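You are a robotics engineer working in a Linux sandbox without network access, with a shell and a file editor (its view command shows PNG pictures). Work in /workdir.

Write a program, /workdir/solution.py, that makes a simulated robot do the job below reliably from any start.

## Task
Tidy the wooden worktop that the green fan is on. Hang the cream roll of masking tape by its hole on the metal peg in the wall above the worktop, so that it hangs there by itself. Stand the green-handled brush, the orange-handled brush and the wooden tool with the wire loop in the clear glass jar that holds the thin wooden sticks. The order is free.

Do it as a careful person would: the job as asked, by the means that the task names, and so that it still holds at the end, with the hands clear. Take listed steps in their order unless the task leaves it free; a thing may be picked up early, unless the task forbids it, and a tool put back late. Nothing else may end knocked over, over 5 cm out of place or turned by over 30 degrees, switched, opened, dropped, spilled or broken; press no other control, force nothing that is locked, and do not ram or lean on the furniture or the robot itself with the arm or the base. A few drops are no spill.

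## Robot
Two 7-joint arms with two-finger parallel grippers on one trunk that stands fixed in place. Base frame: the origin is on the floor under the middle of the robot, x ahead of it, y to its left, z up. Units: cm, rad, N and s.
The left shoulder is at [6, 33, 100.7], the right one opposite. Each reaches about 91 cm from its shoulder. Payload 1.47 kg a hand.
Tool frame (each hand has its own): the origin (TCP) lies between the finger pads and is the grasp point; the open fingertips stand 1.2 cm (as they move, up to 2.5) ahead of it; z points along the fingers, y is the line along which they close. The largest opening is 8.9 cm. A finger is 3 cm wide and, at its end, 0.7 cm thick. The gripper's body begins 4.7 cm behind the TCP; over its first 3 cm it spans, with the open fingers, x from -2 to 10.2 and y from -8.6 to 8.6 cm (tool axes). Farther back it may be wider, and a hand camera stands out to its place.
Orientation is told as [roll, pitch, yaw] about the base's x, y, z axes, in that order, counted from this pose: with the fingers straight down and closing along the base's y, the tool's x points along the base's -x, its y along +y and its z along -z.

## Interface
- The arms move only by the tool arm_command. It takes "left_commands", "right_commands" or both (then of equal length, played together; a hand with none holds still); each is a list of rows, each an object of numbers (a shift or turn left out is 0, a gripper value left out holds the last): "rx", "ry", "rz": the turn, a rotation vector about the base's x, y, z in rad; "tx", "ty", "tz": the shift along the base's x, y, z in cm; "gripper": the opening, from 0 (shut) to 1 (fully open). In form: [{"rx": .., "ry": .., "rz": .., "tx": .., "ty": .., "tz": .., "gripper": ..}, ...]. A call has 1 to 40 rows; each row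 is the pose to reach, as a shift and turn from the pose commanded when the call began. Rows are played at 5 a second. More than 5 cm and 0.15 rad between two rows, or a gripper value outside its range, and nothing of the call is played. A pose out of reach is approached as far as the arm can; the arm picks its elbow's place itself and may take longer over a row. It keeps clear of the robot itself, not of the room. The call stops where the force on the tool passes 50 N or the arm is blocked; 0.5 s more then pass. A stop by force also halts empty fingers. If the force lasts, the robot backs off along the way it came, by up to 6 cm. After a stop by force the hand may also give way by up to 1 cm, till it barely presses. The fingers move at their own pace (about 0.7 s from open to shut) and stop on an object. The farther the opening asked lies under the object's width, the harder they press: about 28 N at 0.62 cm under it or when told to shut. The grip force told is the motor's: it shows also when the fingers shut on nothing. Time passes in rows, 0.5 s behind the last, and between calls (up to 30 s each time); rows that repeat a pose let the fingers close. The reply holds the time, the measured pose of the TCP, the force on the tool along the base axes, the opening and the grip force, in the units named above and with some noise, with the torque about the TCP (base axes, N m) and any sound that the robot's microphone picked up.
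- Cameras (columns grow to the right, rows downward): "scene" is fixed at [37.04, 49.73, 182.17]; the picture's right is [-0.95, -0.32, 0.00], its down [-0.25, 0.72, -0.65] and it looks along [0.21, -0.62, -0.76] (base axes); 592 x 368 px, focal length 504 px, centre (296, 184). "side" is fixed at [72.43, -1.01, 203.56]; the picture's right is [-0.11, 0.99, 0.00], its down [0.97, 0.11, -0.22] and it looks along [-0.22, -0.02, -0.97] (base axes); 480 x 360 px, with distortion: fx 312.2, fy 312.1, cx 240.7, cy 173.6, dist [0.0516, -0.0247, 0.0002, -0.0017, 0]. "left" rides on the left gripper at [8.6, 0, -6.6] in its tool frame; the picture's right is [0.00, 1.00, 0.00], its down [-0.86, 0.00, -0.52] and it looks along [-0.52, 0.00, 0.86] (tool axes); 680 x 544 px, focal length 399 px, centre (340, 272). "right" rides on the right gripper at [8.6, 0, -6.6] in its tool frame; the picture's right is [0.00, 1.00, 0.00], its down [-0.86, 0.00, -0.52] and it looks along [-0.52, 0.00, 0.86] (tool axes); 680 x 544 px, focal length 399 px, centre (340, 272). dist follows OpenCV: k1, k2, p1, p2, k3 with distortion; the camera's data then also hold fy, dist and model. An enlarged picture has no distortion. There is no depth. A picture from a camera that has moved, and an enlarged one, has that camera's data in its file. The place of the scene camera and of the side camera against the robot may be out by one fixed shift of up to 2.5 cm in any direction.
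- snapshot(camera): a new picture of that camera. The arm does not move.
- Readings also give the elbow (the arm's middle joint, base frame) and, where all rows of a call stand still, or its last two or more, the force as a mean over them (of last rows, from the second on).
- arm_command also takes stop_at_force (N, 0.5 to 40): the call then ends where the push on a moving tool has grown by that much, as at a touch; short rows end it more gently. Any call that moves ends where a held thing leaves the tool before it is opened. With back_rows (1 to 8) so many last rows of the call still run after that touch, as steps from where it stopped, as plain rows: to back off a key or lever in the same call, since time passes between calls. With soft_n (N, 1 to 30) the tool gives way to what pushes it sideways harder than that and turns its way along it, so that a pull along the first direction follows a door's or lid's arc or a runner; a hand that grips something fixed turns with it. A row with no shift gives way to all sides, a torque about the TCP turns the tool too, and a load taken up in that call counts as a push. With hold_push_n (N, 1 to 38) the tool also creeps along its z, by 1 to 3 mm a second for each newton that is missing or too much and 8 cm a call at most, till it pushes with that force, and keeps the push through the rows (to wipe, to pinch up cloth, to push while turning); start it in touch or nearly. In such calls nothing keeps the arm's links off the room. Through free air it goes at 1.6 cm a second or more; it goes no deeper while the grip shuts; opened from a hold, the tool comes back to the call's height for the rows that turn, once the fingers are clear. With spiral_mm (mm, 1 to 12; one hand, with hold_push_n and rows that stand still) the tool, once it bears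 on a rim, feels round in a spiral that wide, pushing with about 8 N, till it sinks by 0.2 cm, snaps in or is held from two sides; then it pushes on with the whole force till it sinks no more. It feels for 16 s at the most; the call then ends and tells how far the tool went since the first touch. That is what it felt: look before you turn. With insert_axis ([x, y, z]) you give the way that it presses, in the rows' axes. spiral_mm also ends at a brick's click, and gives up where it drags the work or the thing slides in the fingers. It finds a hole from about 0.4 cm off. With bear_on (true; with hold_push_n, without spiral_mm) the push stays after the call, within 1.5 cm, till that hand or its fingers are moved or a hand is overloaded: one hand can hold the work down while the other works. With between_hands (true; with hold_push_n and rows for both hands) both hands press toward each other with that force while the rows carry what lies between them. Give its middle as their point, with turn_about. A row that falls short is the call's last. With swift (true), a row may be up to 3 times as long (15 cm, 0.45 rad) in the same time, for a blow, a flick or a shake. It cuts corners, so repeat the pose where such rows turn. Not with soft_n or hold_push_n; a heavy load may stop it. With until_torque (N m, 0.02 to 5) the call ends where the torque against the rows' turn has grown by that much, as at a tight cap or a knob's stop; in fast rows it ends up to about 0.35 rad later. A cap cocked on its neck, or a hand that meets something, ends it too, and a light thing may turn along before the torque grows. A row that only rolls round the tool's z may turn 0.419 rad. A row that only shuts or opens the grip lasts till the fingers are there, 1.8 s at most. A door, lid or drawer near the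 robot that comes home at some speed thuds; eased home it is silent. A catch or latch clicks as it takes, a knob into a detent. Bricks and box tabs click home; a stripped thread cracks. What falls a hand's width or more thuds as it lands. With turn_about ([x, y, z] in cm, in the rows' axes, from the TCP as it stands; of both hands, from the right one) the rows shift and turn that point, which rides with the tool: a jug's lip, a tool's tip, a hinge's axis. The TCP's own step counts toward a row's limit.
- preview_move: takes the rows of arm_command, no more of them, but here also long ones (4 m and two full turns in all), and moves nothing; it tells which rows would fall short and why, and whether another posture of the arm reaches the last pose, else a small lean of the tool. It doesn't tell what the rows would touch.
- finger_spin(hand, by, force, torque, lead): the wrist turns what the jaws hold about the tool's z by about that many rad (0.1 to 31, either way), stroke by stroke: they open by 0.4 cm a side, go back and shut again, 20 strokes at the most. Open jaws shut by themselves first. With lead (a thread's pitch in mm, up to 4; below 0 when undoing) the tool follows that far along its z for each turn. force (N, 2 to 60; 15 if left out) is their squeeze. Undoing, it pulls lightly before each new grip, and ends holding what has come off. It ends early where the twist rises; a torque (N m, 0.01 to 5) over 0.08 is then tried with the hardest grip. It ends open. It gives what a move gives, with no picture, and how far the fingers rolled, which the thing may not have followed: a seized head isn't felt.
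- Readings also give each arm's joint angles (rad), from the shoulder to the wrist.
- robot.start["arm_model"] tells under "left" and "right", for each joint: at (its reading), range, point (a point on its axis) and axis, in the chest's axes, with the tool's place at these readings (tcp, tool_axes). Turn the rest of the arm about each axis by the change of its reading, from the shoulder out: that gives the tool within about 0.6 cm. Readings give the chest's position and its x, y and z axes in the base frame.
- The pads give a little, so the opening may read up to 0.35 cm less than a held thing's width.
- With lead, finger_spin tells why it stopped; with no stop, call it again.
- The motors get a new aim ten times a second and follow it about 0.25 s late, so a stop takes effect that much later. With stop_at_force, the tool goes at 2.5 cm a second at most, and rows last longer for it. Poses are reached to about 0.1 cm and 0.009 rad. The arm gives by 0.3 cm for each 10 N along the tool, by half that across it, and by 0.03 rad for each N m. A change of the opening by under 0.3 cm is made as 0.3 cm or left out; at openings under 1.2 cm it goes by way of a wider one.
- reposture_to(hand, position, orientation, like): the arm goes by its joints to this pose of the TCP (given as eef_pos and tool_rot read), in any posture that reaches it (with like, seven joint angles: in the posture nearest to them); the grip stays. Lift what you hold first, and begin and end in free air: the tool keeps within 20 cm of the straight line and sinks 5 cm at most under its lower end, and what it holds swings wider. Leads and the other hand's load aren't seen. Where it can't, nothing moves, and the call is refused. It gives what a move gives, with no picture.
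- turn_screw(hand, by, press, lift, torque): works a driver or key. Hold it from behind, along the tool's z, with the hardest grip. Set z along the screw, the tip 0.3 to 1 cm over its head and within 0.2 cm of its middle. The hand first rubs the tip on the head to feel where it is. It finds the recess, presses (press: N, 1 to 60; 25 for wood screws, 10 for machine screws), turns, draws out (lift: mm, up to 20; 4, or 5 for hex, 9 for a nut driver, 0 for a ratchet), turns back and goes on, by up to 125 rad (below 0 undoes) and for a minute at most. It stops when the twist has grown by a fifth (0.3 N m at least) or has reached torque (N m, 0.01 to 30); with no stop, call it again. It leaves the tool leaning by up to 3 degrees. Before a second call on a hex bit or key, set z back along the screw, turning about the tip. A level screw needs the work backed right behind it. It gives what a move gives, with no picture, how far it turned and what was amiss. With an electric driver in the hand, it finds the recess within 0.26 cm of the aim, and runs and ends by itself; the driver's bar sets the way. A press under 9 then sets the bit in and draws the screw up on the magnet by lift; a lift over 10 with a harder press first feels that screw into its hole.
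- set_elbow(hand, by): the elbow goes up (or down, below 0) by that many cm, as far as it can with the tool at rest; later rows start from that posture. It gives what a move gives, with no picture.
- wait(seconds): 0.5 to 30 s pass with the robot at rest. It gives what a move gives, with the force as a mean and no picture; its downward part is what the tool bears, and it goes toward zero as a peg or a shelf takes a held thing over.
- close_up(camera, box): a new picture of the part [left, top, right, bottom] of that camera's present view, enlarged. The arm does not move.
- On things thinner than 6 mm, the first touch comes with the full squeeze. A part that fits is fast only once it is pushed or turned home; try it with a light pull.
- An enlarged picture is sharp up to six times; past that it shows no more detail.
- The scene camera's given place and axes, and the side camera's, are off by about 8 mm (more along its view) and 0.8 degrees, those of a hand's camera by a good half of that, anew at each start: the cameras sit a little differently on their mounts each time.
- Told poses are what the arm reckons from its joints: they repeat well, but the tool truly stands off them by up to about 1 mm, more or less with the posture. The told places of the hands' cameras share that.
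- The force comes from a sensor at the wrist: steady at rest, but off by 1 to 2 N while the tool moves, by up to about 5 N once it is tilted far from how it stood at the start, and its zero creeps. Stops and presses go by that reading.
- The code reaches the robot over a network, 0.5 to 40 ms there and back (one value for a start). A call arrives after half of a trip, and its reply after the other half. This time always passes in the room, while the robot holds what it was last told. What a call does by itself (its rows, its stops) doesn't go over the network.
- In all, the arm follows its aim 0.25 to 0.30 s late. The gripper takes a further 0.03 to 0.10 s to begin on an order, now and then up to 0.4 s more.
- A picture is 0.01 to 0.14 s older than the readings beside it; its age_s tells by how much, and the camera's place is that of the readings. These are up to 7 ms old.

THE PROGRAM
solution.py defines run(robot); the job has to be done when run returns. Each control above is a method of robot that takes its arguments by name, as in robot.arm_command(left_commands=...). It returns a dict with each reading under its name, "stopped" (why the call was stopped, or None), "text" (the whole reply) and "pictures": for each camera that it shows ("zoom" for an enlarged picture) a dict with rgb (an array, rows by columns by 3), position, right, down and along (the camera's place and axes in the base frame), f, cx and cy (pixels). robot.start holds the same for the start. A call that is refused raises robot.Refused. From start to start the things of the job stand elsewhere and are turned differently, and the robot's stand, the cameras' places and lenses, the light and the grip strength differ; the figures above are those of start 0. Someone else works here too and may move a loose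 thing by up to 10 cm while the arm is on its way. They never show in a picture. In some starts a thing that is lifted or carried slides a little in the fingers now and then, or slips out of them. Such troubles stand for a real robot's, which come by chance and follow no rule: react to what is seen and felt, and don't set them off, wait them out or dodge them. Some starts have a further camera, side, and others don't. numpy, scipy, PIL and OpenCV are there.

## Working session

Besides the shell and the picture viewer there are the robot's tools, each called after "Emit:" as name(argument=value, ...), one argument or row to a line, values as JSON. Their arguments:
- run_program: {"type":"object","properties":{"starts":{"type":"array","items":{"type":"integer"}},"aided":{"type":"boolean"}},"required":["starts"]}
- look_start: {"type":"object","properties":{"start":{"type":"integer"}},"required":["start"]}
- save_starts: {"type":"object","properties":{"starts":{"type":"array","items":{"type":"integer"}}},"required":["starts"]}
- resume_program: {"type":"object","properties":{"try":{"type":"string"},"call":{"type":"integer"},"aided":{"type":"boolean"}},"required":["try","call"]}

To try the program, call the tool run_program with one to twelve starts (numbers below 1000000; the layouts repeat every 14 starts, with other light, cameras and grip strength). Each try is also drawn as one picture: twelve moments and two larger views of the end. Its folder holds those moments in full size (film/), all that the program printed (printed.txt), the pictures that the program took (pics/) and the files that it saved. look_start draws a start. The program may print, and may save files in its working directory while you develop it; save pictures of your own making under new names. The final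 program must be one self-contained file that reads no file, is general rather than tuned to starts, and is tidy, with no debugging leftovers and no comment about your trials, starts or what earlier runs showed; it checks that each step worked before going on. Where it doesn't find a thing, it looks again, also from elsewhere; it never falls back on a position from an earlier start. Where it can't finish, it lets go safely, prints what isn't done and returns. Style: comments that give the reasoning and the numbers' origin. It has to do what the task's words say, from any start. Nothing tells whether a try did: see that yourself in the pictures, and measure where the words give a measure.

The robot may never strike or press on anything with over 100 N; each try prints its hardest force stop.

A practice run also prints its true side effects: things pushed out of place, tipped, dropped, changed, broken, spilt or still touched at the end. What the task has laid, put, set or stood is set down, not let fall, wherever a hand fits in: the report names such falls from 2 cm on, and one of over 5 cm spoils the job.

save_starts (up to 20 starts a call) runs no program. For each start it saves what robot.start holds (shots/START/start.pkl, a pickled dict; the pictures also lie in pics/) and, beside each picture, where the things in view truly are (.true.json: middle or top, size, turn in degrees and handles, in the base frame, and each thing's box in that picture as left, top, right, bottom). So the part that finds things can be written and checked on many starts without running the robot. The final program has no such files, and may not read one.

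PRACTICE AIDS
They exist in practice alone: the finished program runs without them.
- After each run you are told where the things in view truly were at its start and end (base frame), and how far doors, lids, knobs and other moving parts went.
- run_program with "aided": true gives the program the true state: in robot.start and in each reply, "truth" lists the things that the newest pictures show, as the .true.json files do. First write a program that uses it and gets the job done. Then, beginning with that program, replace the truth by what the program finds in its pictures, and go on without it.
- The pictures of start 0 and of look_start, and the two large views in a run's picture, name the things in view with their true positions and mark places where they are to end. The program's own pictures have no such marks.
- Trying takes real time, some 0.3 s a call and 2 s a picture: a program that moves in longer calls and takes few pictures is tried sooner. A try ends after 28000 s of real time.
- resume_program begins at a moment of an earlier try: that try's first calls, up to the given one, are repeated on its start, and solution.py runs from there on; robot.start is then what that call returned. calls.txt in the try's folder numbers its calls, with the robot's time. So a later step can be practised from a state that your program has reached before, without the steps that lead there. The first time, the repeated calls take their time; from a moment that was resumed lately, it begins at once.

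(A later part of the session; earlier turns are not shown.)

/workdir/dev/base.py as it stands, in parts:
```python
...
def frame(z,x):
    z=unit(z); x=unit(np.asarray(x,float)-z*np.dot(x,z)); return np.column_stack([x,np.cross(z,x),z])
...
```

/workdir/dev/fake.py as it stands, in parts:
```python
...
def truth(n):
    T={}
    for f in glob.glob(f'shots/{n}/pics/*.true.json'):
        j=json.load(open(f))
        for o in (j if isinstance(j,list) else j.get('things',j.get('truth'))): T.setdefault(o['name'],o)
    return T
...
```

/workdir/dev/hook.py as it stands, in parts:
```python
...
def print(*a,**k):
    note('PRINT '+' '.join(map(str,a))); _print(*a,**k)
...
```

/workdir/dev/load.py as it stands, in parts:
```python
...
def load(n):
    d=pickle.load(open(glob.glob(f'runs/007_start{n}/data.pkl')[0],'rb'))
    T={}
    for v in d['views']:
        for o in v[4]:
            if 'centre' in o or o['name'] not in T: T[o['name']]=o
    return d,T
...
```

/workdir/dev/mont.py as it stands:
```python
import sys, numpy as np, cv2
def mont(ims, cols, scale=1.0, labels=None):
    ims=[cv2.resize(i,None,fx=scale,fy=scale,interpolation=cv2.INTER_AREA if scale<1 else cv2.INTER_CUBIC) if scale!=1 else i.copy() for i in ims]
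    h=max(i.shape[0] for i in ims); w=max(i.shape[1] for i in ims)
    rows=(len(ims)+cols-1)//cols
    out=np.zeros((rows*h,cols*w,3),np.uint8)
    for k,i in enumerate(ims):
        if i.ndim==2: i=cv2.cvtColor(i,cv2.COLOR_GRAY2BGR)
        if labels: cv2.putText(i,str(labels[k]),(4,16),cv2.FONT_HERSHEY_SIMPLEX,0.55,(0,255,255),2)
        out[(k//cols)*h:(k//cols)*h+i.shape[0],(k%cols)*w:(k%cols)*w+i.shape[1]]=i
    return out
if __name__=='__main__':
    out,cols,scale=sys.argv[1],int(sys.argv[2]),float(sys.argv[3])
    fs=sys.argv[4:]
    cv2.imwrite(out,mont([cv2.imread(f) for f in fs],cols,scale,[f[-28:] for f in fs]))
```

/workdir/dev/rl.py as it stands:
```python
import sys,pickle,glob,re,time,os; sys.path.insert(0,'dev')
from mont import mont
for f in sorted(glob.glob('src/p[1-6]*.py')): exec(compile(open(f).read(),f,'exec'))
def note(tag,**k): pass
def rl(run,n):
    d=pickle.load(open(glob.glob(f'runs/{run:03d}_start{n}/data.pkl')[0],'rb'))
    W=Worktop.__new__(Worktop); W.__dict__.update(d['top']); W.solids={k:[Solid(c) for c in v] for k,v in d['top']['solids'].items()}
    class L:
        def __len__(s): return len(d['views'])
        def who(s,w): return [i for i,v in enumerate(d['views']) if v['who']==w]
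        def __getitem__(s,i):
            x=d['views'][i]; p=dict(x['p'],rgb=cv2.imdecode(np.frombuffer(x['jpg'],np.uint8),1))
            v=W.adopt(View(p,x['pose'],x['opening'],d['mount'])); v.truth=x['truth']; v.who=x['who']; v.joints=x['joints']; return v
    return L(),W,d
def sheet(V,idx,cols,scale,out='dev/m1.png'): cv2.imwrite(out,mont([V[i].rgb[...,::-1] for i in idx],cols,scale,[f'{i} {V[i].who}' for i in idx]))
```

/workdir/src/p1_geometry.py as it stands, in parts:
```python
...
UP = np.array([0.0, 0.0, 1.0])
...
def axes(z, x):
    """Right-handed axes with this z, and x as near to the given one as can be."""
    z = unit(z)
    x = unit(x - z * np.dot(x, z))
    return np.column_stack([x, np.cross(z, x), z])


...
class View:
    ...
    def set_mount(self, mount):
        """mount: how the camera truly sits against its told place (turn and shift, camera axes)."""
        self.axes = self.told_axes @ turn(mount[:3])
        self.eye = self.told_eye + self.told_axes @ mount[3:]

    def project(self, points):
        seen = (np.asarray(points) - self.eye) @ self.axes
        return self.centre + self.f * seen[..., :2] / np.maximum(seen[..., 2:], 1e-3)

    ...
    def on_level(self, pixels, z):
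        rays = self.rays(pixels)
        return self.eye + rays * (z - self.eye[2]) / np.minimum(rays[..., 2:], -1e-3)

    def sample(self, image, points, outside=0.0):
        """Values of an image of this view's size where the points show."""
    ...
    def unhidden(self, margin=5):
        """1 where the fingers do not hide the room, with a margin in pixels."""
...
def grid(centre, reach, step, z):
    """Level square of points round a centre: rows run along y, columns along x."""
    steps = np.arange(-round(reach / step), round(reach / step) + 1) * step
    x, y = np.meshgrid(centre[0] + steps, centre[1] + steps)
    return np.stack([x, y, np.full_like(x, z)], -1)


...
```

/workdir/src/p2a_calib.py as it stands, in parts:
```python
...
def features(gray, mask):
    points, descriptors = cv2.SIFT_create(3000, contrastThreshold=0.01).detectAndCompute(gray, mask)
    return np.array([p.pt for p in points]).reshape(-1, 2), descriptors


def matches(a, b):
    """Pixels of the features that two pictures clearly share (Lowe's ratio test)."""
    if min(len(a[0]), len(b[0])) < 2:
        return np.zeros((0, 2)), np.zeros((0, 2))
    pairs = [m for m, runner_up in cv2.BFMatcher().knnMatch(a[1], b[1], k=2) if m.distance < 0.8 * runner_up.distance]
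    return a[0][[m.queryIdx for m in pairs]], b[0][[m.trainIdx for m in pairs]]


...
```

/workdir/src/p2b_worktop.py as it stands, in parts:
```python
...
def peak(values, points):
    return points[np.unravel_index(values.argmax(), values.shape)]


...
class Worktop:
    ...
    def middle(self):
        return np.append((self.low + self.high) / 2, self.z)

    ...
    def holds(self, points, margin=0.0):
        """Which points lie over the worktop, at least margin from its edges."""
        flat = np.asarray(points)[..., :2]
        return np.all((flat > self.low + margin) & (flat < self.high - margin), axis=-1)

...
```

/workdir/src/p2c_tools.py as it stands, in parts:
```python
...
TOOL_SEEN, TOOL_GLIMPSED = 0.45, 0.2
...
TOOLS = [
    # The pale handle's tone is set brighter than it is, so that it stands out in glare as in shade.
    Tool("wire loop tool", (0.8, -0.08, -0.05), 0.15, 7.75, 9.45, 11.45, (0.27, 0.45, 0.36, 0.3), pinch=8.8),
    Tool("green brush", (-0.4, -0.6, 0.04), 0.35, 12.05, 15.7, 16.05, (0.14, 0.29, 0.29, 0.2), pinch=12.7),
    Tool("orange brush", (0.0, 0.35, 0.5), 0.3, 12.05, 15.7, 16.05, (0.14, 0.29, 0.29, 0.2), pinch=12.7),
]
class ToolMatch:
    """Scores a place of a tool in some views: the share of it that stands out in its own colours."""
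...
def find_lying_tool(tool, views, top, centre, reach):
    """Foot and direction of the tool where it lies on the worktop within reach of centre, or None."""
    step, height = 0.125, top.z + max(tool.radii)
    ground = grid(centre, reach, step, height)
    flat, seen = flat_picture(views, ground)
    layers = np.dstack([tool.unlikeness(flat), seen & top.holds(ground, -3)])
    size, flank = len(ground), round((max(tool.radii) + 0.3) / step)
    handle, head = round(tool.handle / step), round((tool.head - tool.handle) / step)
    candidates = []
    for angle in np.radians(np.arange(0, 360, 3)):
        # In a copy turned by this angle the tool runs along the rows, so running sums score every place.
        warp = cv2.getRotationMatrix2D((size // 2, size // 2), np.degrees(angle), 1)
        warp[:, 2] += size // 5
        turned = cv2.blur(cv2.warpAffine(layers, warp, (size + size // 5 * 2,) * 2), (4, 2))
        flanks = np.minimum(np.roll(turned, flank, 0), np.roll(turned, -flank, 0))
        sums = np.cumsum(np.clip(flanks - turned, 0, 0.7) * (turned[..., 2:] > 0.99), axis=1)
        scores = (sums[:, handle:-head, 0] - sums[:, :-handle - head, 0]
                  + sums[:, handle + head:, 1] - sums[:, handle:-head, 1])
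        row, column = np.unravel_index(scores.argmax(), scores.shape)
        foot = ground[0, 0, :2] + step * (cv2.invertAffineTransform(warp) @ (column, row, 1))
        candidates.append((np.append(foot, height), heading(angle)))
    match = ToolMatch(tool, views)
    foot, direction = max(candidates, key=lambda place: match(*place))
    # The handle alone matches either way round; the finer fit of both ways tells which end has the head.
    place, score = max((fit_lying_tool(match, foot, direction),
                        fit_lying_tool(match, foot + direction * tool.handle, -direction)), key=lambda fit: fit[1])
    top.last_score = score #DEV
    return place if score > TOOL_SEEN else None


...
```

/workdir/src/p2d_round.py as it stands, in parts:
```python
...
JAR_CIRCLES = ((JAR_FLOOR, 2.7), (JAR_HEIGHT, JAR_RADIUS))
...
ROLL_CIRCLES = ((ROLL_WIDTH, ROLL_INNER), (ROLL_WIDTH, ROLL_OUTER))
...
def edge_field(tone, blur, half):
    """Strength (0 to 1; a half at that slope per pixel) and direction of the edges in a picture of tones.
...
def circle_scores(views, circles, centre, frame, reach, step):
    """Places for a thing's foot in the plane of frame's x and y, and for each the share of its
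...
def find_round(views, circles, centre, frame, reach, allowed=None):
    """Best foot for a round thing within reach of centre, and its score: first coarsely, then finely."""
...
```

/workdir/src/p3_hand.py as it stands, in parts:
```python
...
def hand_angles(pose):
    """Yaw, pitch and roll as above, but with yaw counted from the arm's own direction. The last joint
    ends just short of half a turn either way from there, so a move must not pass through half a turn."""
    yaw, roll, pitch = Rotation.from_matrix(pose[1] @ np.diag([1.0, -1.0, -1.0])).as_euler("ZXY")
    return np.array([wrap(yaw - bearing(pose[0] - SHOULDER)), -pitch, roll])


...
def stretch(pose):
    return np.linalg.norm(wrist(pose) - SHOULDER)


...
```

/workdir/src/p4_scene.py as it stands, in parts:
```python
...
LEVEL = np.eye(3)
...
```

```bash
cd /workdir && cat > dev/t_cal.py <<'EOF'
exec(open('dev/rl.py').read())
def links_of(views,middle):
    ground, step = grid(middle, 40, 0.1, middle[2]), 0.1
    found = []
    for view in views:
        flat = view.sample(cv2.cvtColor(view.rgb, cv2.COLOR_RGB2GRAY), ground).astype(np.uint8)
        found.append(features(flat, (view.sample(view.unhidden(40), ground) > 0.99).astype(np.uint8)))
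    links = []
    for i, j in itertools.combinations(range(len(views)), 2):
        a, b = (ground[0, 0] + np.pad(p * step, ((0, 0), (0, 1))) for p in matches(found[i], found[j]))
        near = np.linalg.norm(a - b, axis=1) < 0.6
        links.append((i, views[i].project(a[near]), j, views[j].project(b[near])))
    return links
for n in (63,52,59):
    V,W,d=rl(13,n)
    idx=list(range(7))+V.who('look_at_tool')[:6]+V.who('roll_in_place')[:1]+V.who('tool_in_place')[1:3]
    vs=[V[i] for i in idx]; L=links_of(vs,W.middle)
    def mis(g,free,each=False):
        p=np.zeros(13); p[6]=87; p[free]=g
        for v in vs: v.set_mount(p[:6])
        def on(v,px):
            u=(px-v.centre-p[9:11])/399.1; u=u*(1+p[7]+p[8]*(u**2).sum(1,keepdims=True))
            r=np.c_[u,np.ones(len(u))]@v.axes.T
            nrm=np.array([p[11],p[12],1]); t=((np.append(W.middle[:2],p[6])-v.eye)@nrm)/(r@nrm)
            return (v.eye+r*t[:,None])[:,:2]
        out=[on(vs[i],a)-on(vs[j],b) for i,a,j,b in L]
        return out if each else np.concatenate(out).ravel()
    for name,free in (('base',list(range(7))),('f',list(range(8))),('f,k1',list(range(9))),('f,k1,c',list(range(11))),('tilt',list(range(7))+[11,12])):
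        g=np.zeros(13); g[:6]=d['mount']; g[6]=W.z; g=g[free]
        for tol in (0.15,0.05): g=least_squares(mis,g,args=(free,),loss='cauchy',f_scale=tol,x_scale='jac').x
        r=np.linalg.norm(mis(g,free).reshape(-1,2),axis=1)
        print(n,name,np.round(g,3).tolist(),'med %.3f'%np.median(r))
EOF
python dev/t_cal.py
```

```text
63 base [-0.015, -0.003, 0.003, 0.065, 0.201, 0.497, 87.312] med 0.122
63 f [-0.016, -0.003, 0.003, 0.1, 0.153, 0.275, 87.259, -0.008] med 0.115
63 f,k1 [-0.016, -0.003, 0.003, 0.104, 0.148, 0.262, 87.258, -0.008, -0.001] med 0.115
63 f,k1,c [-0.014, -0.002, 0.003, 0.239, 0.019, 0.265, 87.206, -0.01, 0.001, 1.711, -1.828] med 0.107
63 tilt [-0.015, -0.003, 0.002, 0.083, 0.202, 0.488, 87.316, -0.001, -0.002] med 0.120
52 base [0.003, 0.005, -0.004, -0.093, 0.106, 1.289, 87.108] med 0.071
52 f [0.003, 0.004, -0.004, -0.091, 0.108, 1.269, 87.108, -0.001] med 0.071
52 f,k1 [0.003, 0.004, -0.004, -0.089, 0.111, 1.246, 87.108, -0.0, -0.003] med 0.070
52 f,k1,c [0.003, 0.005, -0.004, -0.08, 0.112, 1.243, 87.108, -0.0, -0.002, 0.253, -0.019] med 0.070
52 tilt [0.003, 0.004, -0.004, -0.092, 0.101, 1.296, 87.1, 0.002, 0.001] med 0.070
59 base [0.011, -0.006, 0.007, -0.058, -0.182, 0.484, 87.047] med 0.040
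59 f [0.011, -0.006, 0.007, -0.052, -0.182, 0.43, 87.048, -0.002] med 0.039
59 f,k1 [0.011, -0.006, 0.007, -0.053, -0.182, 0.431, 87.048, -0.002, 0.0] med 0.039
59 f,k1,c [0.012, -0.007, 0.007, -0.06, -0.184, 0.435, 87.05, -0.001, 0.0, -0.183, -0.251] med 0.039
59 tilt [0.011, -0.006, 0.007, -0.058, -0.184, 0.484, 87.044, 0.001, 0.001] med 0.039
```

```bash
cd /workdir && cat > dev/t_cal2.py <<'EOF'
exec(open('dev/rl.py').read())
for n in (63,52,59,57):
    V,W,d=rl(13,n)
    for i in V.who('roll_in_place')[:3]+V.who('survey_views')[1:5:2]:
        v=V[i]
        if 'roll' not in v.truth: continue
        foot=np.append(v.truth['roll']['centre'][:2],87.0)
        best=max(((find_round([v],ROLL_CIRCLES,foot+dz*UP,LEVEL,1.5),dz) for dz in np.arange(-1.5,1.6,0.15)),key=lambda r:r[0][1])
        (p,s),dz=best
        # finer score
        def sc(dz): 
            pl,f=circle_scores([v],ROLL_CIRCLES,np.append(p[:2],87+dz),LEVEL,0.6,0.05); return f.max(),peak(f,pl)
        dz=max(np.arange(dz-0.4,dz+0.41,0.05),key=lambda z:sc(z)[0]); s,p=sc(dz)
        print(n,i,v.who[:6],'s %.2f'%s,'dist %.0f'%np.linalg.norm(v.eye-foot),'implied extra mount shift',np.round((foot-p)@v.axes,2),'total',np.round(d['mount'][3:]+(foot-p)@v.axes,2))
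    print(re.findall(r'touch: dz=(\S+)',open(f'runs/013_start{n}/log.txt').read()), round(W.z,2))
EOF
python dev/t_cal2.py
```

```text
63 11 roll_i s 0.73 dist 17 implied extra mount shift [-0.07  0.01 -0.29] total [-0.02  0.12  0.6 ]
63 12 roll_i s 0.72 dist 16 implied extra mount shift [ 0.08 -0.1  -0.36] total [ 0.13 -0.    0.52]
63 13 roll_i s 0.31 dist 13 implied extra mount shift [-0.58  1.07 -1.39] total [-0.53  1.17 -0.51]
63 3 survey s 0.90 dist 51 implied extra mount shift [ 0.01 -0.03 -0.3 ] total [0.06 0.07 0.58]
63 5 survey s 0.92 dist 48 implied extra mount shift [ 0.   -0.21 -0.47] total [ 0.05 -0.1   0.41]
['-0.20', '-0.18', '-0.24', '-0.23', '-0.24', '-0.25'] 87.24
52 11 roll_i s 0.72 dist 15 implied extra mount shift [ 0.07 -0.11 -0.36] total [ 0.   -0.09  1.12]
52 12 roll_i s 0.38 dist 12 implied extra mount shift [ 0.14 -0.14 -0.32] total [ 0.07 -0.11  1.16]
52 55 roll_i s 0.72 dist 15 implied extra mount shift [ 0.07 -0.14 -0.32] total [ 0.   -0.11  1.16]
52 3 survey s 0.92 dist 50 implied extra mount shift [ 0.12  0.17 -0.49] total [0.05 0.19 0.99]
52 5 survey s 0.91 dist 48 implied extra mount shift [ 0.2  -0.21 -0.52] total [ 0.13 -0.18  0.96]
['0.02', '0.05', '0.02', '0.05'] 86.96
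59 11 roll_i s 0.73 dist 16 implied extra mount shift [ 0.    0.03 -0.04] total [-0.07 -0.21  0.41]
59 12 roll_i s 0.52 dist 13 implied extra mount shift [ 0.    0.03 -0.04] total [-0.07 -0.21  0.41]
59 62 roll_i s 0.53 dist 20 implied extra mount shift [ 0.14 -0.08 -0.28] total [ 0.07 -0.32  0.18]
59 3 survey s 0.93 dist 51 implied extra mount shift [ 0.   -0.05 -0.1 ] total [-0.07 -0.28  0.36]
59 5 survey s 0.93 dist 49 implied extra mount shift [-0.05  0.01 -0.1 ] total [-0.12 -0.23  0.36]
['-0.13', '-0.09', '-0.09', '-0.09', '-0.08', '-0.08'] 87.06
57 11 roll_i s 0.74 dist 17 implied extra mount shift [ 0.04 -0.   -0.06] total [-0.06 -0.2  -0.09]
57 12 roll_i s 0.58 dist 14 implied extra mount shift [0. 0. 0.] total [-0.09 -0.19 -0.03]
57 3 survey s 0.92 dist 51 implied extra mount shift [ 0.06 -0.14 -0.2 ] total [-0.04 -0.34 -0.23]
57 5 survey s 0.92 dist 49 implied extra mount shift [-0.   -0.13 -0.26] total [-0.09 -0.32 -0.29]
['-0.09', '-0.12', '-0.09', '-0.10', '-0.08', '-0.07'] 87.09
```

```bash
cd /workdir && cat > dev/t_cal3.py <<'EOF'
exec(open('dev/t_cal.py').read().split('for n in')[0])
import sys
rng=np.random.default_rng(0)
def solve(vs,L,g0,sr,st,per=50,sig=0.04):
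    L=[(i,a[k],j,b[k]) for i,a,j,b in L for k in [rng.permutation(len(a))[:per]]]
    N=len(vs); sc=np.tile([sr]*3+[st]*3,N)
    def mis(g):
        for v,e in zip(vs,(g[7:]*sc).reshape(N,6)): v.set_mount(g[:6]+e)
        r=np.concatenate([vs[i].on_level(a,g[6])-vs[j].on_level(b,g[6]) for i,a,j,b in L])[:,:2].ravel()/sig
        return np.concatenate([np.sign(r)*np.sqrt(np.log1p(r*r)),g[7:]])
    g=least_squares(mis,np.r_[g0,np.zeros(6*N)],x_scale='jac',ftol=1e-4).x
    return g[:7],(g[7:]*sc).reshape(N,6),np.median(np.abs(mis(g)[:-6*N]))*sig
for run,n in ((13,63),(13,52),(13,59),(13,57)):
    V,W,d=rl(run,n)
    for name,idx in (('survey',list(range(7))),('+33',list(range(7))+V.who('look_at_tool')[:2]),('+hover',list(range(7))+V.who('roll_in_place')[:1])):
        vs=[V[i] for i in idx]; L=links_of(vs,W.middle); t=time.time()
        g,e,m=solve(vs,L,np.r_[d['mount'],W.z],0.002,0.05)
        print(n,name,np.round(g,3).tolist(),'res %.3f'%m,'rot rms %.4f shift rms %.2f'%(e[:,:3].std(),e[:,3:].std()),'last links',sum(len(a) for i,a,j,b in L if j==len(vs)-1),'%.1fs'%(time.time()-t))
EOF
python dev/t_cal3.py; grep -h "jar side" runs/013_start63/log.txt runs/013_start52/log.txt | cut -c17-
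```

```text
63 survey [-0.015, -0.003, 0.005, 0.078, 0.167, 0.932, 87.094] res 0.019 rot rms 0.0012 shift rms 0.03 last links 1842 0.3s
63 +33 [-0.014, -0.003, 0.004, 0.063, 0.2, 0.763, 87.09] res 0.020 rot rms 0.0014 shift rms 0.03 last links 1384 0.6s
63 +hover [-0.014, -0.003, 0.004, 0.105, 0.219, 0.653, 87.123] res 0.017 rot rms 0.0017 shift rms 0.03 last links 188 0.5s
52 survey [0.002, 0.004, -0.007, -0.012, 0.052, 1.293, 87.129] res 0.014 rot rms 0.0011 shift rms 0.03 last links 790 0.2s
52 +33 [0.003, 0.004, -0.006, -0.002, 0.079, 1.277, 87.137] res 0.014 rot rms 0.0012 shift rms 0.02 last links 1160 0.4s
52 +hover [0.002, 0.004, -0.007, -0.011, 0.049, 1.296, 87.091] res 0.014 rot rms 0.0012 shift rms 0.03 last links 113 0.3s
59 survey [0.011, -0.005, 0.007, -0.094, -0.207, 0.612, 87.012] res 0.011 rot rms 0.0007 shift rms 0.01 last links 1099 0.2s
59 +33 [0.011, -0.006, 0.007, -0.091, -0.209, 0.535, 87.032] res 0.011 rot rms 0.0008 shift rms 0.02 last links 1589 0.4s
59 +hover [0.011, -0.005, 0.007, -0.1, -0.201, 0.516, 87.024] res 0.011 rot rms 0.0008 shift rms 0.01 last links 127 0.3s
57 survey [-0.001, -0.001, 0.006, -0.051, -0.209, 0.312, 86.999] res 0.021 rot rms 0.0007 shift rms 0.02 last links 868 0.2s
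57 +33 [-0.0, -0.001, 0.006, -0.046, -0.184, 0.165, 87.033] res 0.020 rot rms 0.0009 shift rms 0.02 last links 830 0.4s
57 +hover [-0.001, -0.001, 0.005, -0.062, -0.203, 0.119, 87.05] res 0.020 rot rms 0.0007 shift rms 0.02 last links 119 0.3s
ar side: s=0.48 d=[-0.1,-0.05,0.0]
ar side: s=0.46 d=[-0.1,-0.05,0.0]
ar side: s=0.36 d=[-0.45,0.3,0.0]
ar side: s=0.44 d=[-0.1,0.0,0.0]
ar side: s=0.37 d=[-0.6,-0.3,0.0]
ar side: s=0.39 d=[-0.1,-0.05,0.0]
ar side: s=0.58 d=[0.0,-0.4,0.0]
ar side: s=0.46 d=[0.0,-0.35,0.0]
ar side: s=0.52 d=[0.0,-0.4,0.0]
ar side: s=0.38 d=[-0.05,-0.4,0.0]
ar side: s=0.47 d=[-0.1,-0.3,0.0]
ar side: s=0.37 d=[-0.05,-0.3,0.0]
```

```bash
cd /workdir && cat > dev/t_fp.py <<'EOF'
exec(open('dev/rl.py').read())
src=open('src/p2c_tools.py').read().replace("return place if score > TOOL_SEEN else None","return place,score"); exec(src)
ims=[];lab=[]
for n in (61,65,52,59,63):
    V,W,d=rl(13,n); sv=V.who('survey_views')
    for k in range(0,min(len(sv),25),5):
        vs=[V[i] for i in sv[k:k+5]]
        if len(vs)<5: continue
        T={}
        for v in vs: T.update(v.truth)
        out=[]
        for t,key in zip(TOOLS,('loop','green','orange')):
            (f,dd),s=find_lying_tool(t,vs,W,W.middle,34); c=f+dd*t.length/2
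            lies=key in T and T[key]['centre'][2]<88.5
            m=ToolMatch(t,vs); w=m.weights.copy(); m.weights=w*(1,0)*t.head/t.handle; sh=m(f,dd); m.weights=w*(0,1)*t.head/(t.head-t.handle); sf=m(f,dd)
            out.append('%s%s %.2f(%.2f,%.2f)'%(key[0],'+' if lies else '-',s,sh,sf))
            if not lies and s>0.4 and len(ims)<8:
                g=grid(c,9,0.05,87.4); fl=np.median([v.sample(v.rgb,g) for v in vs],0).astype(np.uint8)
                for p in (f,f+dd*t.handle,f+dd*t.head): cv2.circle(fl,tuple(((p-g[0,0])[:2]/0.05).astype(int).tolist()),4,(255,0,0),1)
                ims.append(fl[...,::-1]); lab.append(f'{n} {key} {s:.2f}')
        print(n,k,out)
cv2.imwrite('dev/m1.png',mont(ims,4,0.8,lab))
EOF
python dev/t_fp.py
```

```text
61 0 ['l+ 0.76(0.84,0.43)', 'g+ 0.71(0.72,0.68)', 'o+ 0.75(0.79,0.63)']
61 5 ['l+ 0.76(0.83,0.40)', 'g+ 0.70(0.72,0.60)', 'o+ 0.74(0.78,0.62)']
61 10 ['l- 0.54(0.66,-0.01)', 'g- 0.18(-0.00,0.80)', 'o- 0.19(-0.01,0.84)']
61 15 ['l- 0.54(0.67,-0.06)', 'g- 0.18(-0.01,0.79)', 'o- 0.19(-0.01,0.84)']
61 20 ['l- 0.53(0.63,0.04)', 'g- 0.19(-0.00,0.81)', 'o- 0.21(0.01,0.88)']
65 0 ['l+ 0.77(0.74,0.89)', 'g+ 0.72(0.81,0.44)', 'o+ 0.70(0.76,0.50)']
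65 5 ['l+ 0.74(0.70,0.90)', 'g+ 0.70(0.79,0.39)', 'o+ 0.70(0.76,0.53)']
65 10 ['l- 0.51(0.63,-0.07)', 'g- 0.20(-0.01,0.87)', 'o- 0.21(-0.01,0.93)']
65 15 ['l- 0.52(0.65,-0.07)', 'g- 0.20(-0.01,0.90)', 'o- 0.21(-0.00,0.90)']
65 20 ['l- 0.53(0.65,-0.05)', 'g- 0.20(-0.00,0.88)', 'o- 0.41(0.44,0.32)']
52 0 ['l+ 0.78(0.77,0.86)', 'g+ 0.77(0.81,0.64)', 'o+ 0.79(0.85,0.60)']
52 5 ['l+ 0.73(0.70,0.88)', 'g+ 0.75(0.79,0.63)', 'o+ 0.79(0.81,0.71)']
52 10 ['l- 0.40(0.50,-0.03)', 'g- 0.51(0.51,0.49)', 'o- 0.21(-0.00,0.92)']
52 15 ['l- 0.39(0.48,-0.00)', 'g- 0.21(0.02,0.83)', 'o- 0.21(0.03,0.81)']
52 20 ['l- 0.44(0.55,-0.05)', 'g- 0.22(0.00,0.92)', 'o- 0.20(-0.01,0.92)']
59 0 ['l+ 0.83(0.83,0.83)', 'g+ 0.77(0.81,0.63)', 'o+ 0.77(0.82,0.62)']
59 5 ['l+ 0.82(0.81,0.83)', 'g+ 0.77(0.80,0.64)', 'o+ 0.77(0.82,0.62)']
63 0 ['l+ 0.69(0.67,0.75)', 'g+ 0.72(0.72,0.70)', 'o+ 0.70(0.74,0.57)']
63 5 ['l+ 0.67(0.66,0.74)', 'g+ 0.71(0.72,0.68)', 'o+ 0.69(0.73,0.55)']
```

View /workdir/dev/m1.png

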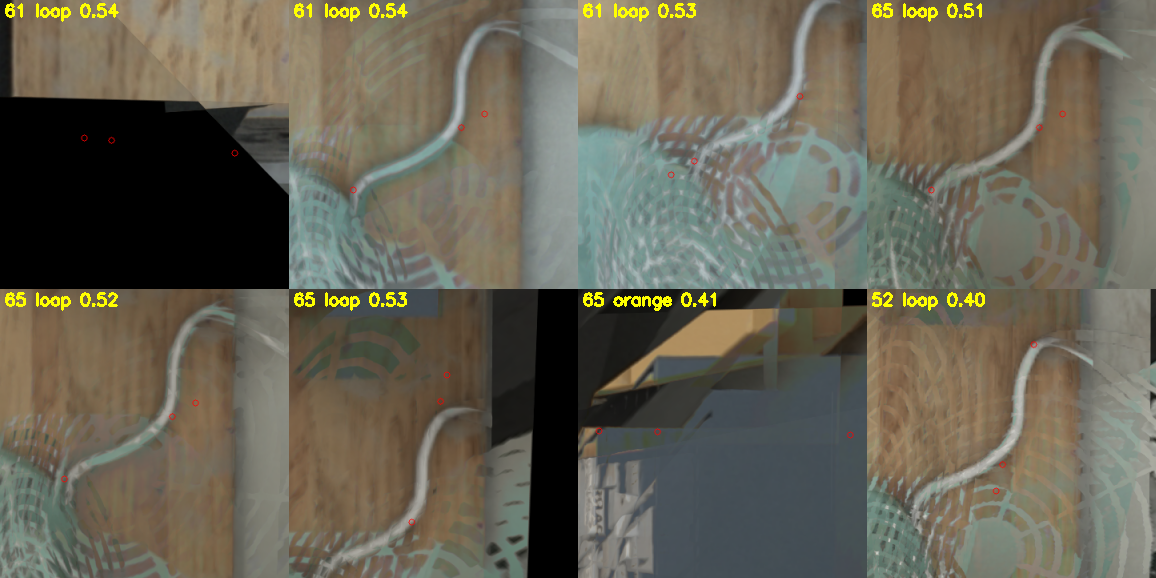

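```bash
cd /workdir && python - <<'EOF'
exec(open('dev/rl.py').read())
ims=[];lab=[]
for n,idx in ((52,(34,63,64,65,66)),(61,(33,63,64,65,66))):
    V,W,d=rl(13,n)
    for i in idx:
        v=V[i]; c=v.project(d['jar']+7*UP).astype(int); im=np.pad(v.rgb,((200,200),(200,200),(0,0)))[c[1]+200-190:c[1]+200+190,c[0]+200-170:c[0]+200+170]
        ims.append(im[...,::-1]); lab.append(f'{n}/{i}')
cv2.imwrite('dev/m1.png',mont(ims,5,0.9,lab))
EOF
grep -B4 "fell short" runs/013_start61/log.txt | cut -c1-260 | head -16
```

```text
  786 c430 v101 straighten: was=[-0.22,0.3,-0.64,1.31,0.7,1.84,-2.39] to=[-0.72,0.25,0.01,1.33,0.54,1.76,-2.29] dev=0.60 room=2.80
  787 c431 v101 straightened: now=[-0.72,0.25,0.01,1.33,0.54,1.76,-2.29] st=None
  787 c432 v102 jar top: jar=[49.82,-51.04,87.0] s=0.45
  787 c433 v103 sides: best=[[70.0,-0.08],[80.0,-0.08],[60.0,-0.07],[90.0,-0.06]]
  796 c437 v103 PRINT Setback with the wire loop tool: the arm fell short of its pose: 
  800 c440 v104 PRINT Setback with the green brush: the arm fell short of its pose: 
--
  862 c474 v112 straighten: was=[-0.21,0.3,-0.64,1.32,0.7,1.84,-2.4] to=[-0.72,0.25,0.01,1.34,0.55,1.75,-2.3] dev=0.61 room=2.79
  863 c475 v112 straightened: now=[-0.71,0.25,0.0,1.34,0.55,1.76,-2.3] st=None
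  863 c476 v113 jar top: jar=[49.87,-51.04,87.0] s=0.46
  863 c477 v114 sides: best=[[70.0,-0.08],[80.0,-0.07],[60.0,-0.07],[50.0,-0.06]]
  872 c481 v114 PRINT Setback with the wire loop tool: the arm fell short of its pose: 
  876 c484 v115 PRINT Setback with the green brush: the arm fell short of its pose: 
```

View /workdir/dev/m1.png

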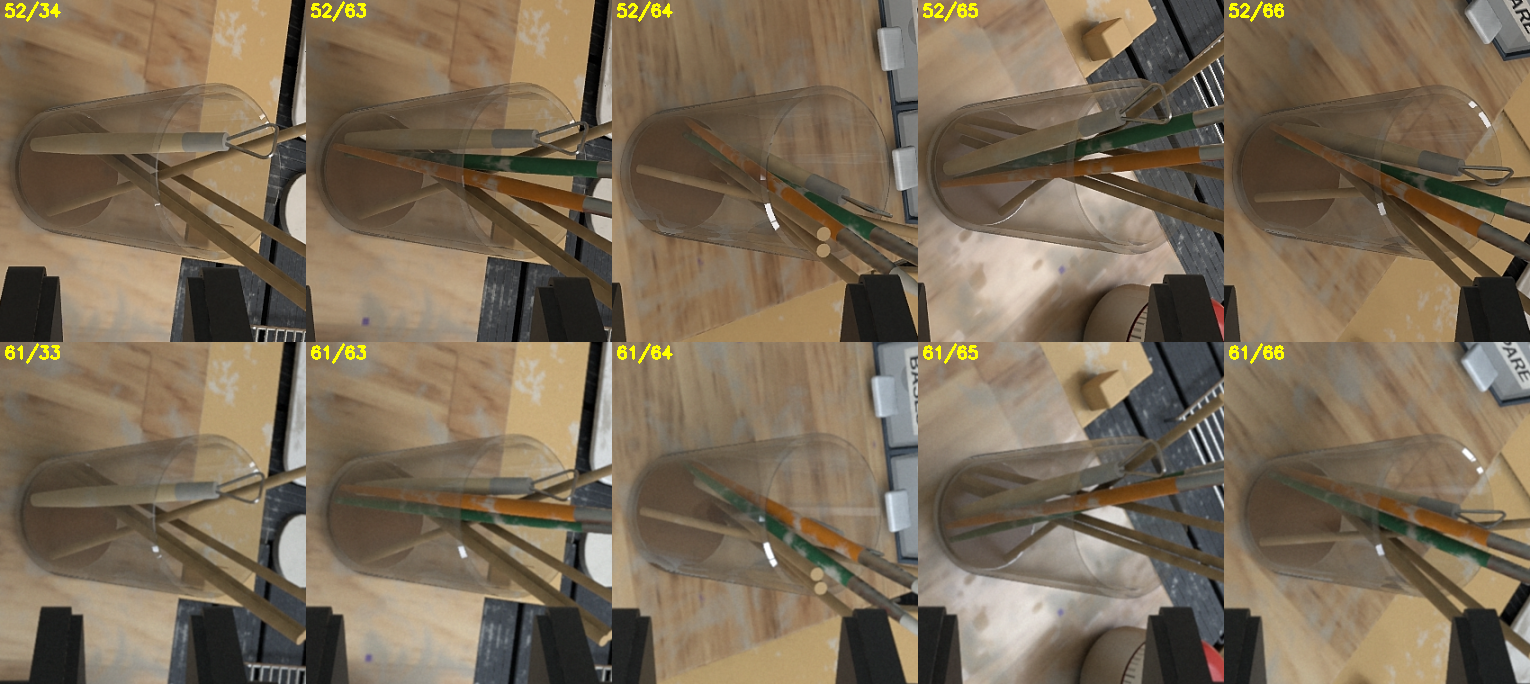

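```bash
cd /workdir && sed -n 433,441p runs/013_start61/calls.txt; python - <<'EOF'
exec(open('dev/rl.py').read())
V,W,d=rl(13,61)
for i in (103,104,105,106,115,116):
    v=V[i]; print(i,v.who,v.tool_pose[0].round(1),np.degrees(hand_angles(v.tool_pose)).round(),np.round(v.joints,2),'stretch %.1f'%stretch(v.tool_pose))
st=pickle.load(open('shots/5/start.pkl','rb')); print(np.round(st['arm_model']['right']['range'],2).tolist())
EOF
grep -n "c43[4-9] \|c44[0-3] " runs/013_start61/log.txt | cut -c1-300
```

```text
433 787.5 s close_up
434 787.7 s preview_move
435 793.0 s arm_command
436 794.8 s arm_command
437 796.4 s arm_command
438 796.4 s snapshot
439 796.5 s preview_move
440 800.0 s arm_command
441 800.1 s snapshot
103 look_into_jar [ 52.1 -55.1 113.1] [116.  31. -12.] [-0.72  0.25  0.01  1.33  0.54  1.76 -2.29] stretch 57.7
104 recover [ 69.7 -18.5 112. ] [-3. 21. -7.] [ 0.02  0.36  0.34  1.29 -0.3   1.17  0.18] stretch 58.5
105 recover [ 45.7 -29.3 126.3] [ 1. 22. -0.] [-0.19 -0.44  0.18  1.73  0.12  1.46 -0.1 ] stretch 51.2
106 survey_views [ 43.5 -15.6 126. ] [110.   2.  -7.] [ 0.21 -0.12  0.15  1.33  0.11  1.83 -1.97] stretch 58.1
115 recover [ 69.3 -18.2 112. ] [-2. 22. -6.] [ 0.    0.34  0.35  1.32 -0.29  1.14  0.18] stretch 58.1
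116 recover [ 45.7 -29.3 126.3] [-0. 22. -0.] [-0.2  -0.44  0.19  1.72  0.12  1.47 -0.09] stretch 51.4
[[-3.05, 3.05], [-2.02, 2.06], [-3.05, 3.05], [-0.05, 3.16], [-3.05, 3.05], [-1.66, 3.11], [-3.05, 3.05]]
223:  796 c437 v103 PRINT Setback with the wire loop tool: the arm fell short of its pose: 
224:  800 c440 v104 PRINT Setback with the green brush: the arm fell short of its pose: 
```

```bash
cd /workdir && cat > dev/t_jar.py <<'EOF'
exec(open('dev/rl.py').read())
for run,n in [(13,n) for n in (57,59,61,65,63,52)]+[(12,n) for n in (43,33,37)]:
    V,W,d=rl(run,n); sv=V.who('survey_views'); out=[]
    for k in range(0,min(len(sv),20),5):
        vs=[V[i] for i in sv[k:k+5]]
        if len(vs)<5: continue
        pl,s=circle_scores(vs,JAR_CIRCLES,W.middle,LEVEL,32,0.15); s=s*W.holds(pl)
        roll,rs=find_round(vs,ROLL_CIRCLES,W.middle,LEVEL,32,W.holds)
        if rs>0.35: s=s*(np.linalg.norm(pl-roll,axis=-1)>6.9)
        near=np.linalg.norm(pl-d['jar'],axis=-1)<2
        out.append('%.2f/%.2f(roll %.2f)'%(s[near].max(),s[~near].max(),rs))
    print(n,*out,'| top',re.findall(r'jar top:.* s=(\S+)',open(f'runs/{run:03d}_start{n}/log.txt').read())[:6])
EOF
python dev/t_jar.py
```

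```text
57 0.31/0.22(roll 0.88) | top ['0.52', '0.52', '0.50']
59 0.30/0.22(roll 0.87) 0.30/0.23(roll 0.88) | top ['0.57', '0.56', '0.49']
61 0.32/0.22(roll 0.87) 0.28/0.23(roll 0.87) 0.27/0.21(roll 0.29) 0.24/0.20(roll 0.27) | top ['0.55', '0.50', '0.46', '0.45', '0.44', '0.45']
65 0.32/0.23(roll 0.89) 0.29/0.20(roll 0.88) 0.25/0.22(roll 0.88) 0.26/0.22(roll 0.88) | top ['0.57', '0.53', '0.47', '0.39', '0.41', '0.42']
63 0.32/0.21(roll 0.86) 0.28/0.18(roll 0.85) | top ['0.47', '0.49', '0.46']
52 0.33/0.23(roll 0.87) 0.31/0.20(roll 0.86) 0.26/0.22(roll 0.87) 0.27/0.22(roll 0.86) | top ['0.52', '0.56', '0.45']
43 0.34/0.22(roll 0.88) 0.32/0.23(roll 0.27) 0.32/0.21(roll 0.27) 0.34/0.23(roll 0.27) | top ['0.52', '0.52', '0.47', '0.47', '0.47', '0.47']
33 0.32/0.20(roll 0.87) 0.29/0.22(roll 0.27) 0.28/0.20(roll 0.28) 0.28/0.23(roll 0.26) | top ['0.57', '0.52']
37 0.31/0.23(roll 0.88) 0.31/0.26(roll 0.27) 0.31/0.21(roll 0.27) 0.28/0.23(roll 0.27) | top ['0.58', '0.53']
```

```bash
cd /workdir && cat > dev/t_jar.py <<'EOF'
exec(open('dev/rl.py').read())
def cs(views, circles, centre, frame, reach, step, floor=1, half=0.03, blur=1.0, parts=False):
    margin = round(max(radius for _, radius in circles) / step) + 6
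    offsets = grid((0, 0), margin * step, step, 0)
    distance, twice = np.linalg.norm(offsets, axis=-1), 2 * np.arctan2(offsets[..., 1], offsets[..., 0])
    plane = centre + grid((0, 0), reach + margin * step, step, 0) @ frame.T
    out=[]
    for height, radius in circles:
        field, seen = np.zeros(plane.shape[:2] + (2,), np.float32), 0
        for view in views:
            sheet = view.sample(np.dstack([view.tone, view.clear]), plane + height * frame[:, 2])
            clear = cv2.erode(sheet[..., 3], np.ones((5, 5))) > 0.99
            field += edge_field(sheet[..., :3], blur, half) * clear[..., None]
            seen = seen + clear
        ring = np.exp(-0.5 * ((distance - radius) / step) ** 2); sc=0
        for part, phase in enumerate((np.cos(twice), np.sin(twice))):
            sc = sc + cv2.filter2D(field[..., part] / np.maximum(seen, min(floor,len(views))), -1, ring * phase / ring.sum())
        out.append(sc[margin:-margin,margin:-margin])
    return plane[margin:-margin,margin:-margin], np.array(out)
R={}
for run,n in [(13,n) for n in (57,61,65,63,52)]+[(12,n) for n in (43,37)]:
    V,W,d=rl(run,n); sv=V.who('survey_views')
    sets=[[V[i] for i in sv[k:k+5]] for k in (0,5,15) if len(sv)>=k+5]+[[V[i]] for i in V.who('look_into_jar')[:12:6]]
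    for vs in sets:
        roll,rs=find_round(vs,ROLL_CIRCLES,W.middle,LEVEL,32,W.holds); kind='sv' if len(vs)>1 else 'top'
        for name,kw in (('base',{}),('floor3',dict(floor=3)),('floor3 half.015',dict(floor=3,half=0.015)),('floor3 half.008',dict(floor=3,half=0.008))):
            pl,S=cs(vs,JAR_CIRCLES,W.middle,LEVEL,32,0.15,**kw)
            ok=W.holds(pl)*((np.linalg.norm(pl-roll,axis=-1)>6.9)|(rs<0.35)); near=np.linalg.norm(pl-d['jar'],axis=-1)<2
            for comb,s in (('mean',S.mean(0)),('min',S.min(0)),('geo',np.sqrt(np.maximum(S,0).prod(0)))):
                s=s*ok; R.setdefault((kind,name,comb),[]).append((s[near].max(),s[~near].max()))
            if name=='base' and kind=='sv': print(n,np.round(peak(S.mean(0)*ok*~near,pl)-d['jar'],0)[:2],np.round([peak(S.mean(0)*near,x) for x in S],2),end='; ')
print()
for k,v in sorted(R.items()):
    v=np.array(v); print(k,'true %.2f..%.2f false %.2f..%.2f least ratio %.2f'%(v[:,0].min(),v[:,0].max(),v[:,1].min(),v[:,1].max(),(v[:,0]/v[:,1]).min()))
EOF
python dev/t_jar.py
```

```text
57 [33. 24.] [0.39 0.24]; 61 [33. 24.] [0.43 0.22]; 61 [33. 24.] [0.43 0.14]; 61 [32. -5.] [0.41 0.06]; 65 [33. 24.] [0.39 0.25]; 65 [33. 24.] [0.38 0.2 ]; 65 [32. -5.] [0.39 0.13]; 63 [33. 24.] [0.45 0.2 ]; 63 [33. 24.] [0.43 0.12]; 52 [33. 24.] [0.48 0.17]; 52 [-14.  49.] [0.48 0.13]; 52 [33. -5.] [0.44 0.1 ]; 43 [33. 25.] [0.43 0.25]; 43 [33. 25.] [0.45 0.19]; 43 [33. -5.] [0.44 0.24]; 37 [33. 24.] [0.43 0.2 ]; 37 [33. 24.] [0.46 0.15]; 37 [32. -5.] [0.42 0.13]; 
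('sv', 'base', 'geo') true 0.16..0.33 false 0.17..0.24 least ratio 0.83
('sv', 'base', 'mean') true 0.24..0.34 false 0.18..0.26 least ratio 1.15
('sv', 'base', 'min') true 0.08..0.28 false 0.15..0.21 least ratio 0.46
('sv', 'floor3', 'geo') true 0.16..0.32 false 0.13..0.18 least ratio 1.10
('sv', 'floor3', 'mean') true 0.22..0.34 false 0.16..0.21 least ratio 1.28
('sv', 'floor3', 'min') true 0.08..0.25 false 0.12..0.17 least ratio 0.52
('sv', 'floor3 half.008', 'geo') true 0.24..0.41 false 0.17..0.24 least ratio 1.26
('sv', 'floor3 half.008', 'mean') true 0.29..0.43 false 0.19..0.27 least ratio 1.31
('sv', 'floor3 half.008', 'min') true 0.12..0.32 false 0.16..0.23 least ratio 0.71
('sv', 'floor3 half.015', 'geo') true 0.22..0.38 false 0.16..0.22 least ratio 1.37
('sv', 'floor3 half.015', 'mean') true 0.27..0.40 false 0.18..0.23 least ratio 1.44
('sv', 'floor3 half.015', 'min') true 0.11..0.30 false 0.14..0.21 least ratio 0.74
('top', 'base', 'geo') true 0.37..0.57 false 0.17..0.30 least ratio 1.36
('top', 'base', 'mean') true 0.39..0.57 false 0.20..0.31 least ratio 1.42
('top', 'base', 'min') true 0.26..0.52 false 0.14..0.25 least ratio 1.03
('top', 'floor3', 'geo') true 0.37..0.57 false 0.17..0.30 least ratio 1.36
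('top', 'floor3', 'mean') true 0.39..0.57 false 0.20..0.31 least ratio 1.42
('top', 'floor3', 'min') true 0.26..0.52 false 0.14..0.25 least ratio 1.03
('top', 'floor3 half.008', 'geo') true 0.41..0.64 false 0.23..0.38 least ratio 1.26
('top', 'floor3 half.008', 'mean') true 0.44..0.65 false 0.24..0.40 least ratio 1.27
('top', 'floor3 half.008', 'min') true 0.29..0.58 false 0.19..0.31 least ratio 1.02
('top', 'floor3 half.015', 'geo') true 0.40..0.62 false 0.21..0.36 least ratio 1.31
('top', 'floor3 half.015', 'mean') true 0.43..0.63 false 0.23..0.36 least ratio 1.34
('top', 'floor3 half.015', 'min') true 0.28..0.56 false 0.17..0.29 least ratio 1.03
```

```bash
cd /workdir && python - <<'EOF'
exec(open('dev/t_jar.py').read().split('R={}')[0])
R={}
C=((0.5,2.7),(0.05,3.1),(10.5,3.1),(10.5,2.8))
for run,n in [(13,n) for n in (57,61,65,63,52)]+[(12,n) for n in (43,37)]:
    V,W,d=rl(run,n); sv=V.who('survey_views')
    sets=[[V[i] for i in sv[k:k+5]] for k in (0,5,15) if len(sv)>=k+5]+[[V[i]] for i in V.who('look_into_jar')[:12:6]]
    for vs in sets:
        roll,rs=find_round(vs,ROLL_CIRCLES,W.middle,LEVEL,32,W.holds); kind='sv' if len(vs)>1 else 'top'
        for name,kw in (('floor3',dict(floor=3)),('floor3 half.02',dict(floor=3,half=0.02))):
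            pl,S=cs(vs,C,W.middle,LEVEL,32,0.15,**kw)
            ok=W.holds(pl)*((np.linalg.norm(pl-roll,axis=-1)>6.9)|(rs<0.35)); near=np.linalg.norm(pl-d['jar'],axis=-1)<2
            for comb in ((0,),(0,1),(0,2),(0,1,2),(0,0,2),(0,1,2,3)):
                s=S[list(comb)].mean(0)*ok; R.setdefault((kind,name,comb),[]).append((s[near].max(),s[~near].max()))
for k,v in sorted(R.items()):
    v=np.array(v); print(k,'true %.2f..%.2f false %.2f..%.2f least ratio %.2f'%(v[:,0].min(),v[:,0].max(),v[:,1].min(),v[:,1].max(),(v[:,0]/v[:,1]).min()))
EOF
```

```text
('sv', 'floor3', (0,)) true 0.35..0.48 false 0.27..0.36 least ratio 1.11
('sv', 'floor3', (0, 0, 2)) true 0.27..0.38 false 0.19..0.25 least ratio 1.19
('sv', 'floor3', (0, 1)) true 0.30..0.45 false 0.24..0.28 least ratio 1.21
('sv', 'floor3', (0, 1, 2)) true 0.23..0.37 false 0.16..0.20 least ratio 1.28
('sv', 'floor3', (0, 1, 2, 3)) true 0.21..0.35 false 0.14..0.18 least ratio 1.36
('sv', 'floor3', (0, 2)) true 0.22..0.34 false 0.16..0.21 least ratio 1.28
('sv', 'floor3 half.02', (0,)) true 0.39..0.54 false 0.29..0.38 least ratio 1.16
('sv', 'floor3 half.02', (0, 0, 2)) true 0.30..0.43 false 0.21..0.27 least ratio 1.28
('sv', 'floor3 half.02', (0, 1)) true 0.34..0.51 false 0.26..0.31 least ratio 1.27
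('sv', 'floor3 half.02', (0, 1, 2)) true 0.26..0.41 false 0.19..0.23 least ratio 1.38
('sv', 'floor3 half.02', (0, 1, 2, 3)) true 0.25..0.39 false 0.16..0.20 least ratio 1.45
('sv', 'floor3 half.02', (0, 2)) true 0.25..0.38 false 0.18..0.22 least ratio 1.39
('top', 'floor3', (0,)) true 0.33..0.53 false 0.37..0.44 least ratio 0.83
('top', 'floor3', (0, 0, 2)) true 0.35..0.55 false 0.25..0.34 least ratio 1.16
('top', 'floor3', (0, 1)) true 0.29..0.39 false 0.31..0.40 least ratio 0.88
('top', 'floor3', (0, 1, 2)) true 0.29..0.48 false 0.20..0.30 least ratio 1.09
('top', 'floor3', (0, 1, 2, 3)) true 0.36..0.52 false 0.18..0.27 least ratio 1.50
('top', 'floor3', (0, 2)) true 0.39..0.57 false 0.20..0.31 least ratio 1.42
('top', 'floor3 half.02', (0,)) true 0.35..0.56 false 0.39..0.49 least ratio 0.84
('top', 'floor3 half.02', (0, 0, 2)) true 0.37..0.58 false 0.26..0.37 least ratio 1.14
('top', 'floor3 half.02', (0, 1)) true 0.32..0.44 false 0.33..0.45 least ratio 0.90
('top', 'floor3 half.02', (0, 1, 2)) true 0.31..0.52 false 0.22..0.33 least ratio 1.07
('top', 'floor3 half.02', (0, 1, 2, 3)) true 0.38..0.56 false 0.20..0.32 least ratio 1.37
('top', 'floor3 half.02', (0, 2)) true 0.42..0.61 false 0.22..0.35 least ratio 1.40
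```

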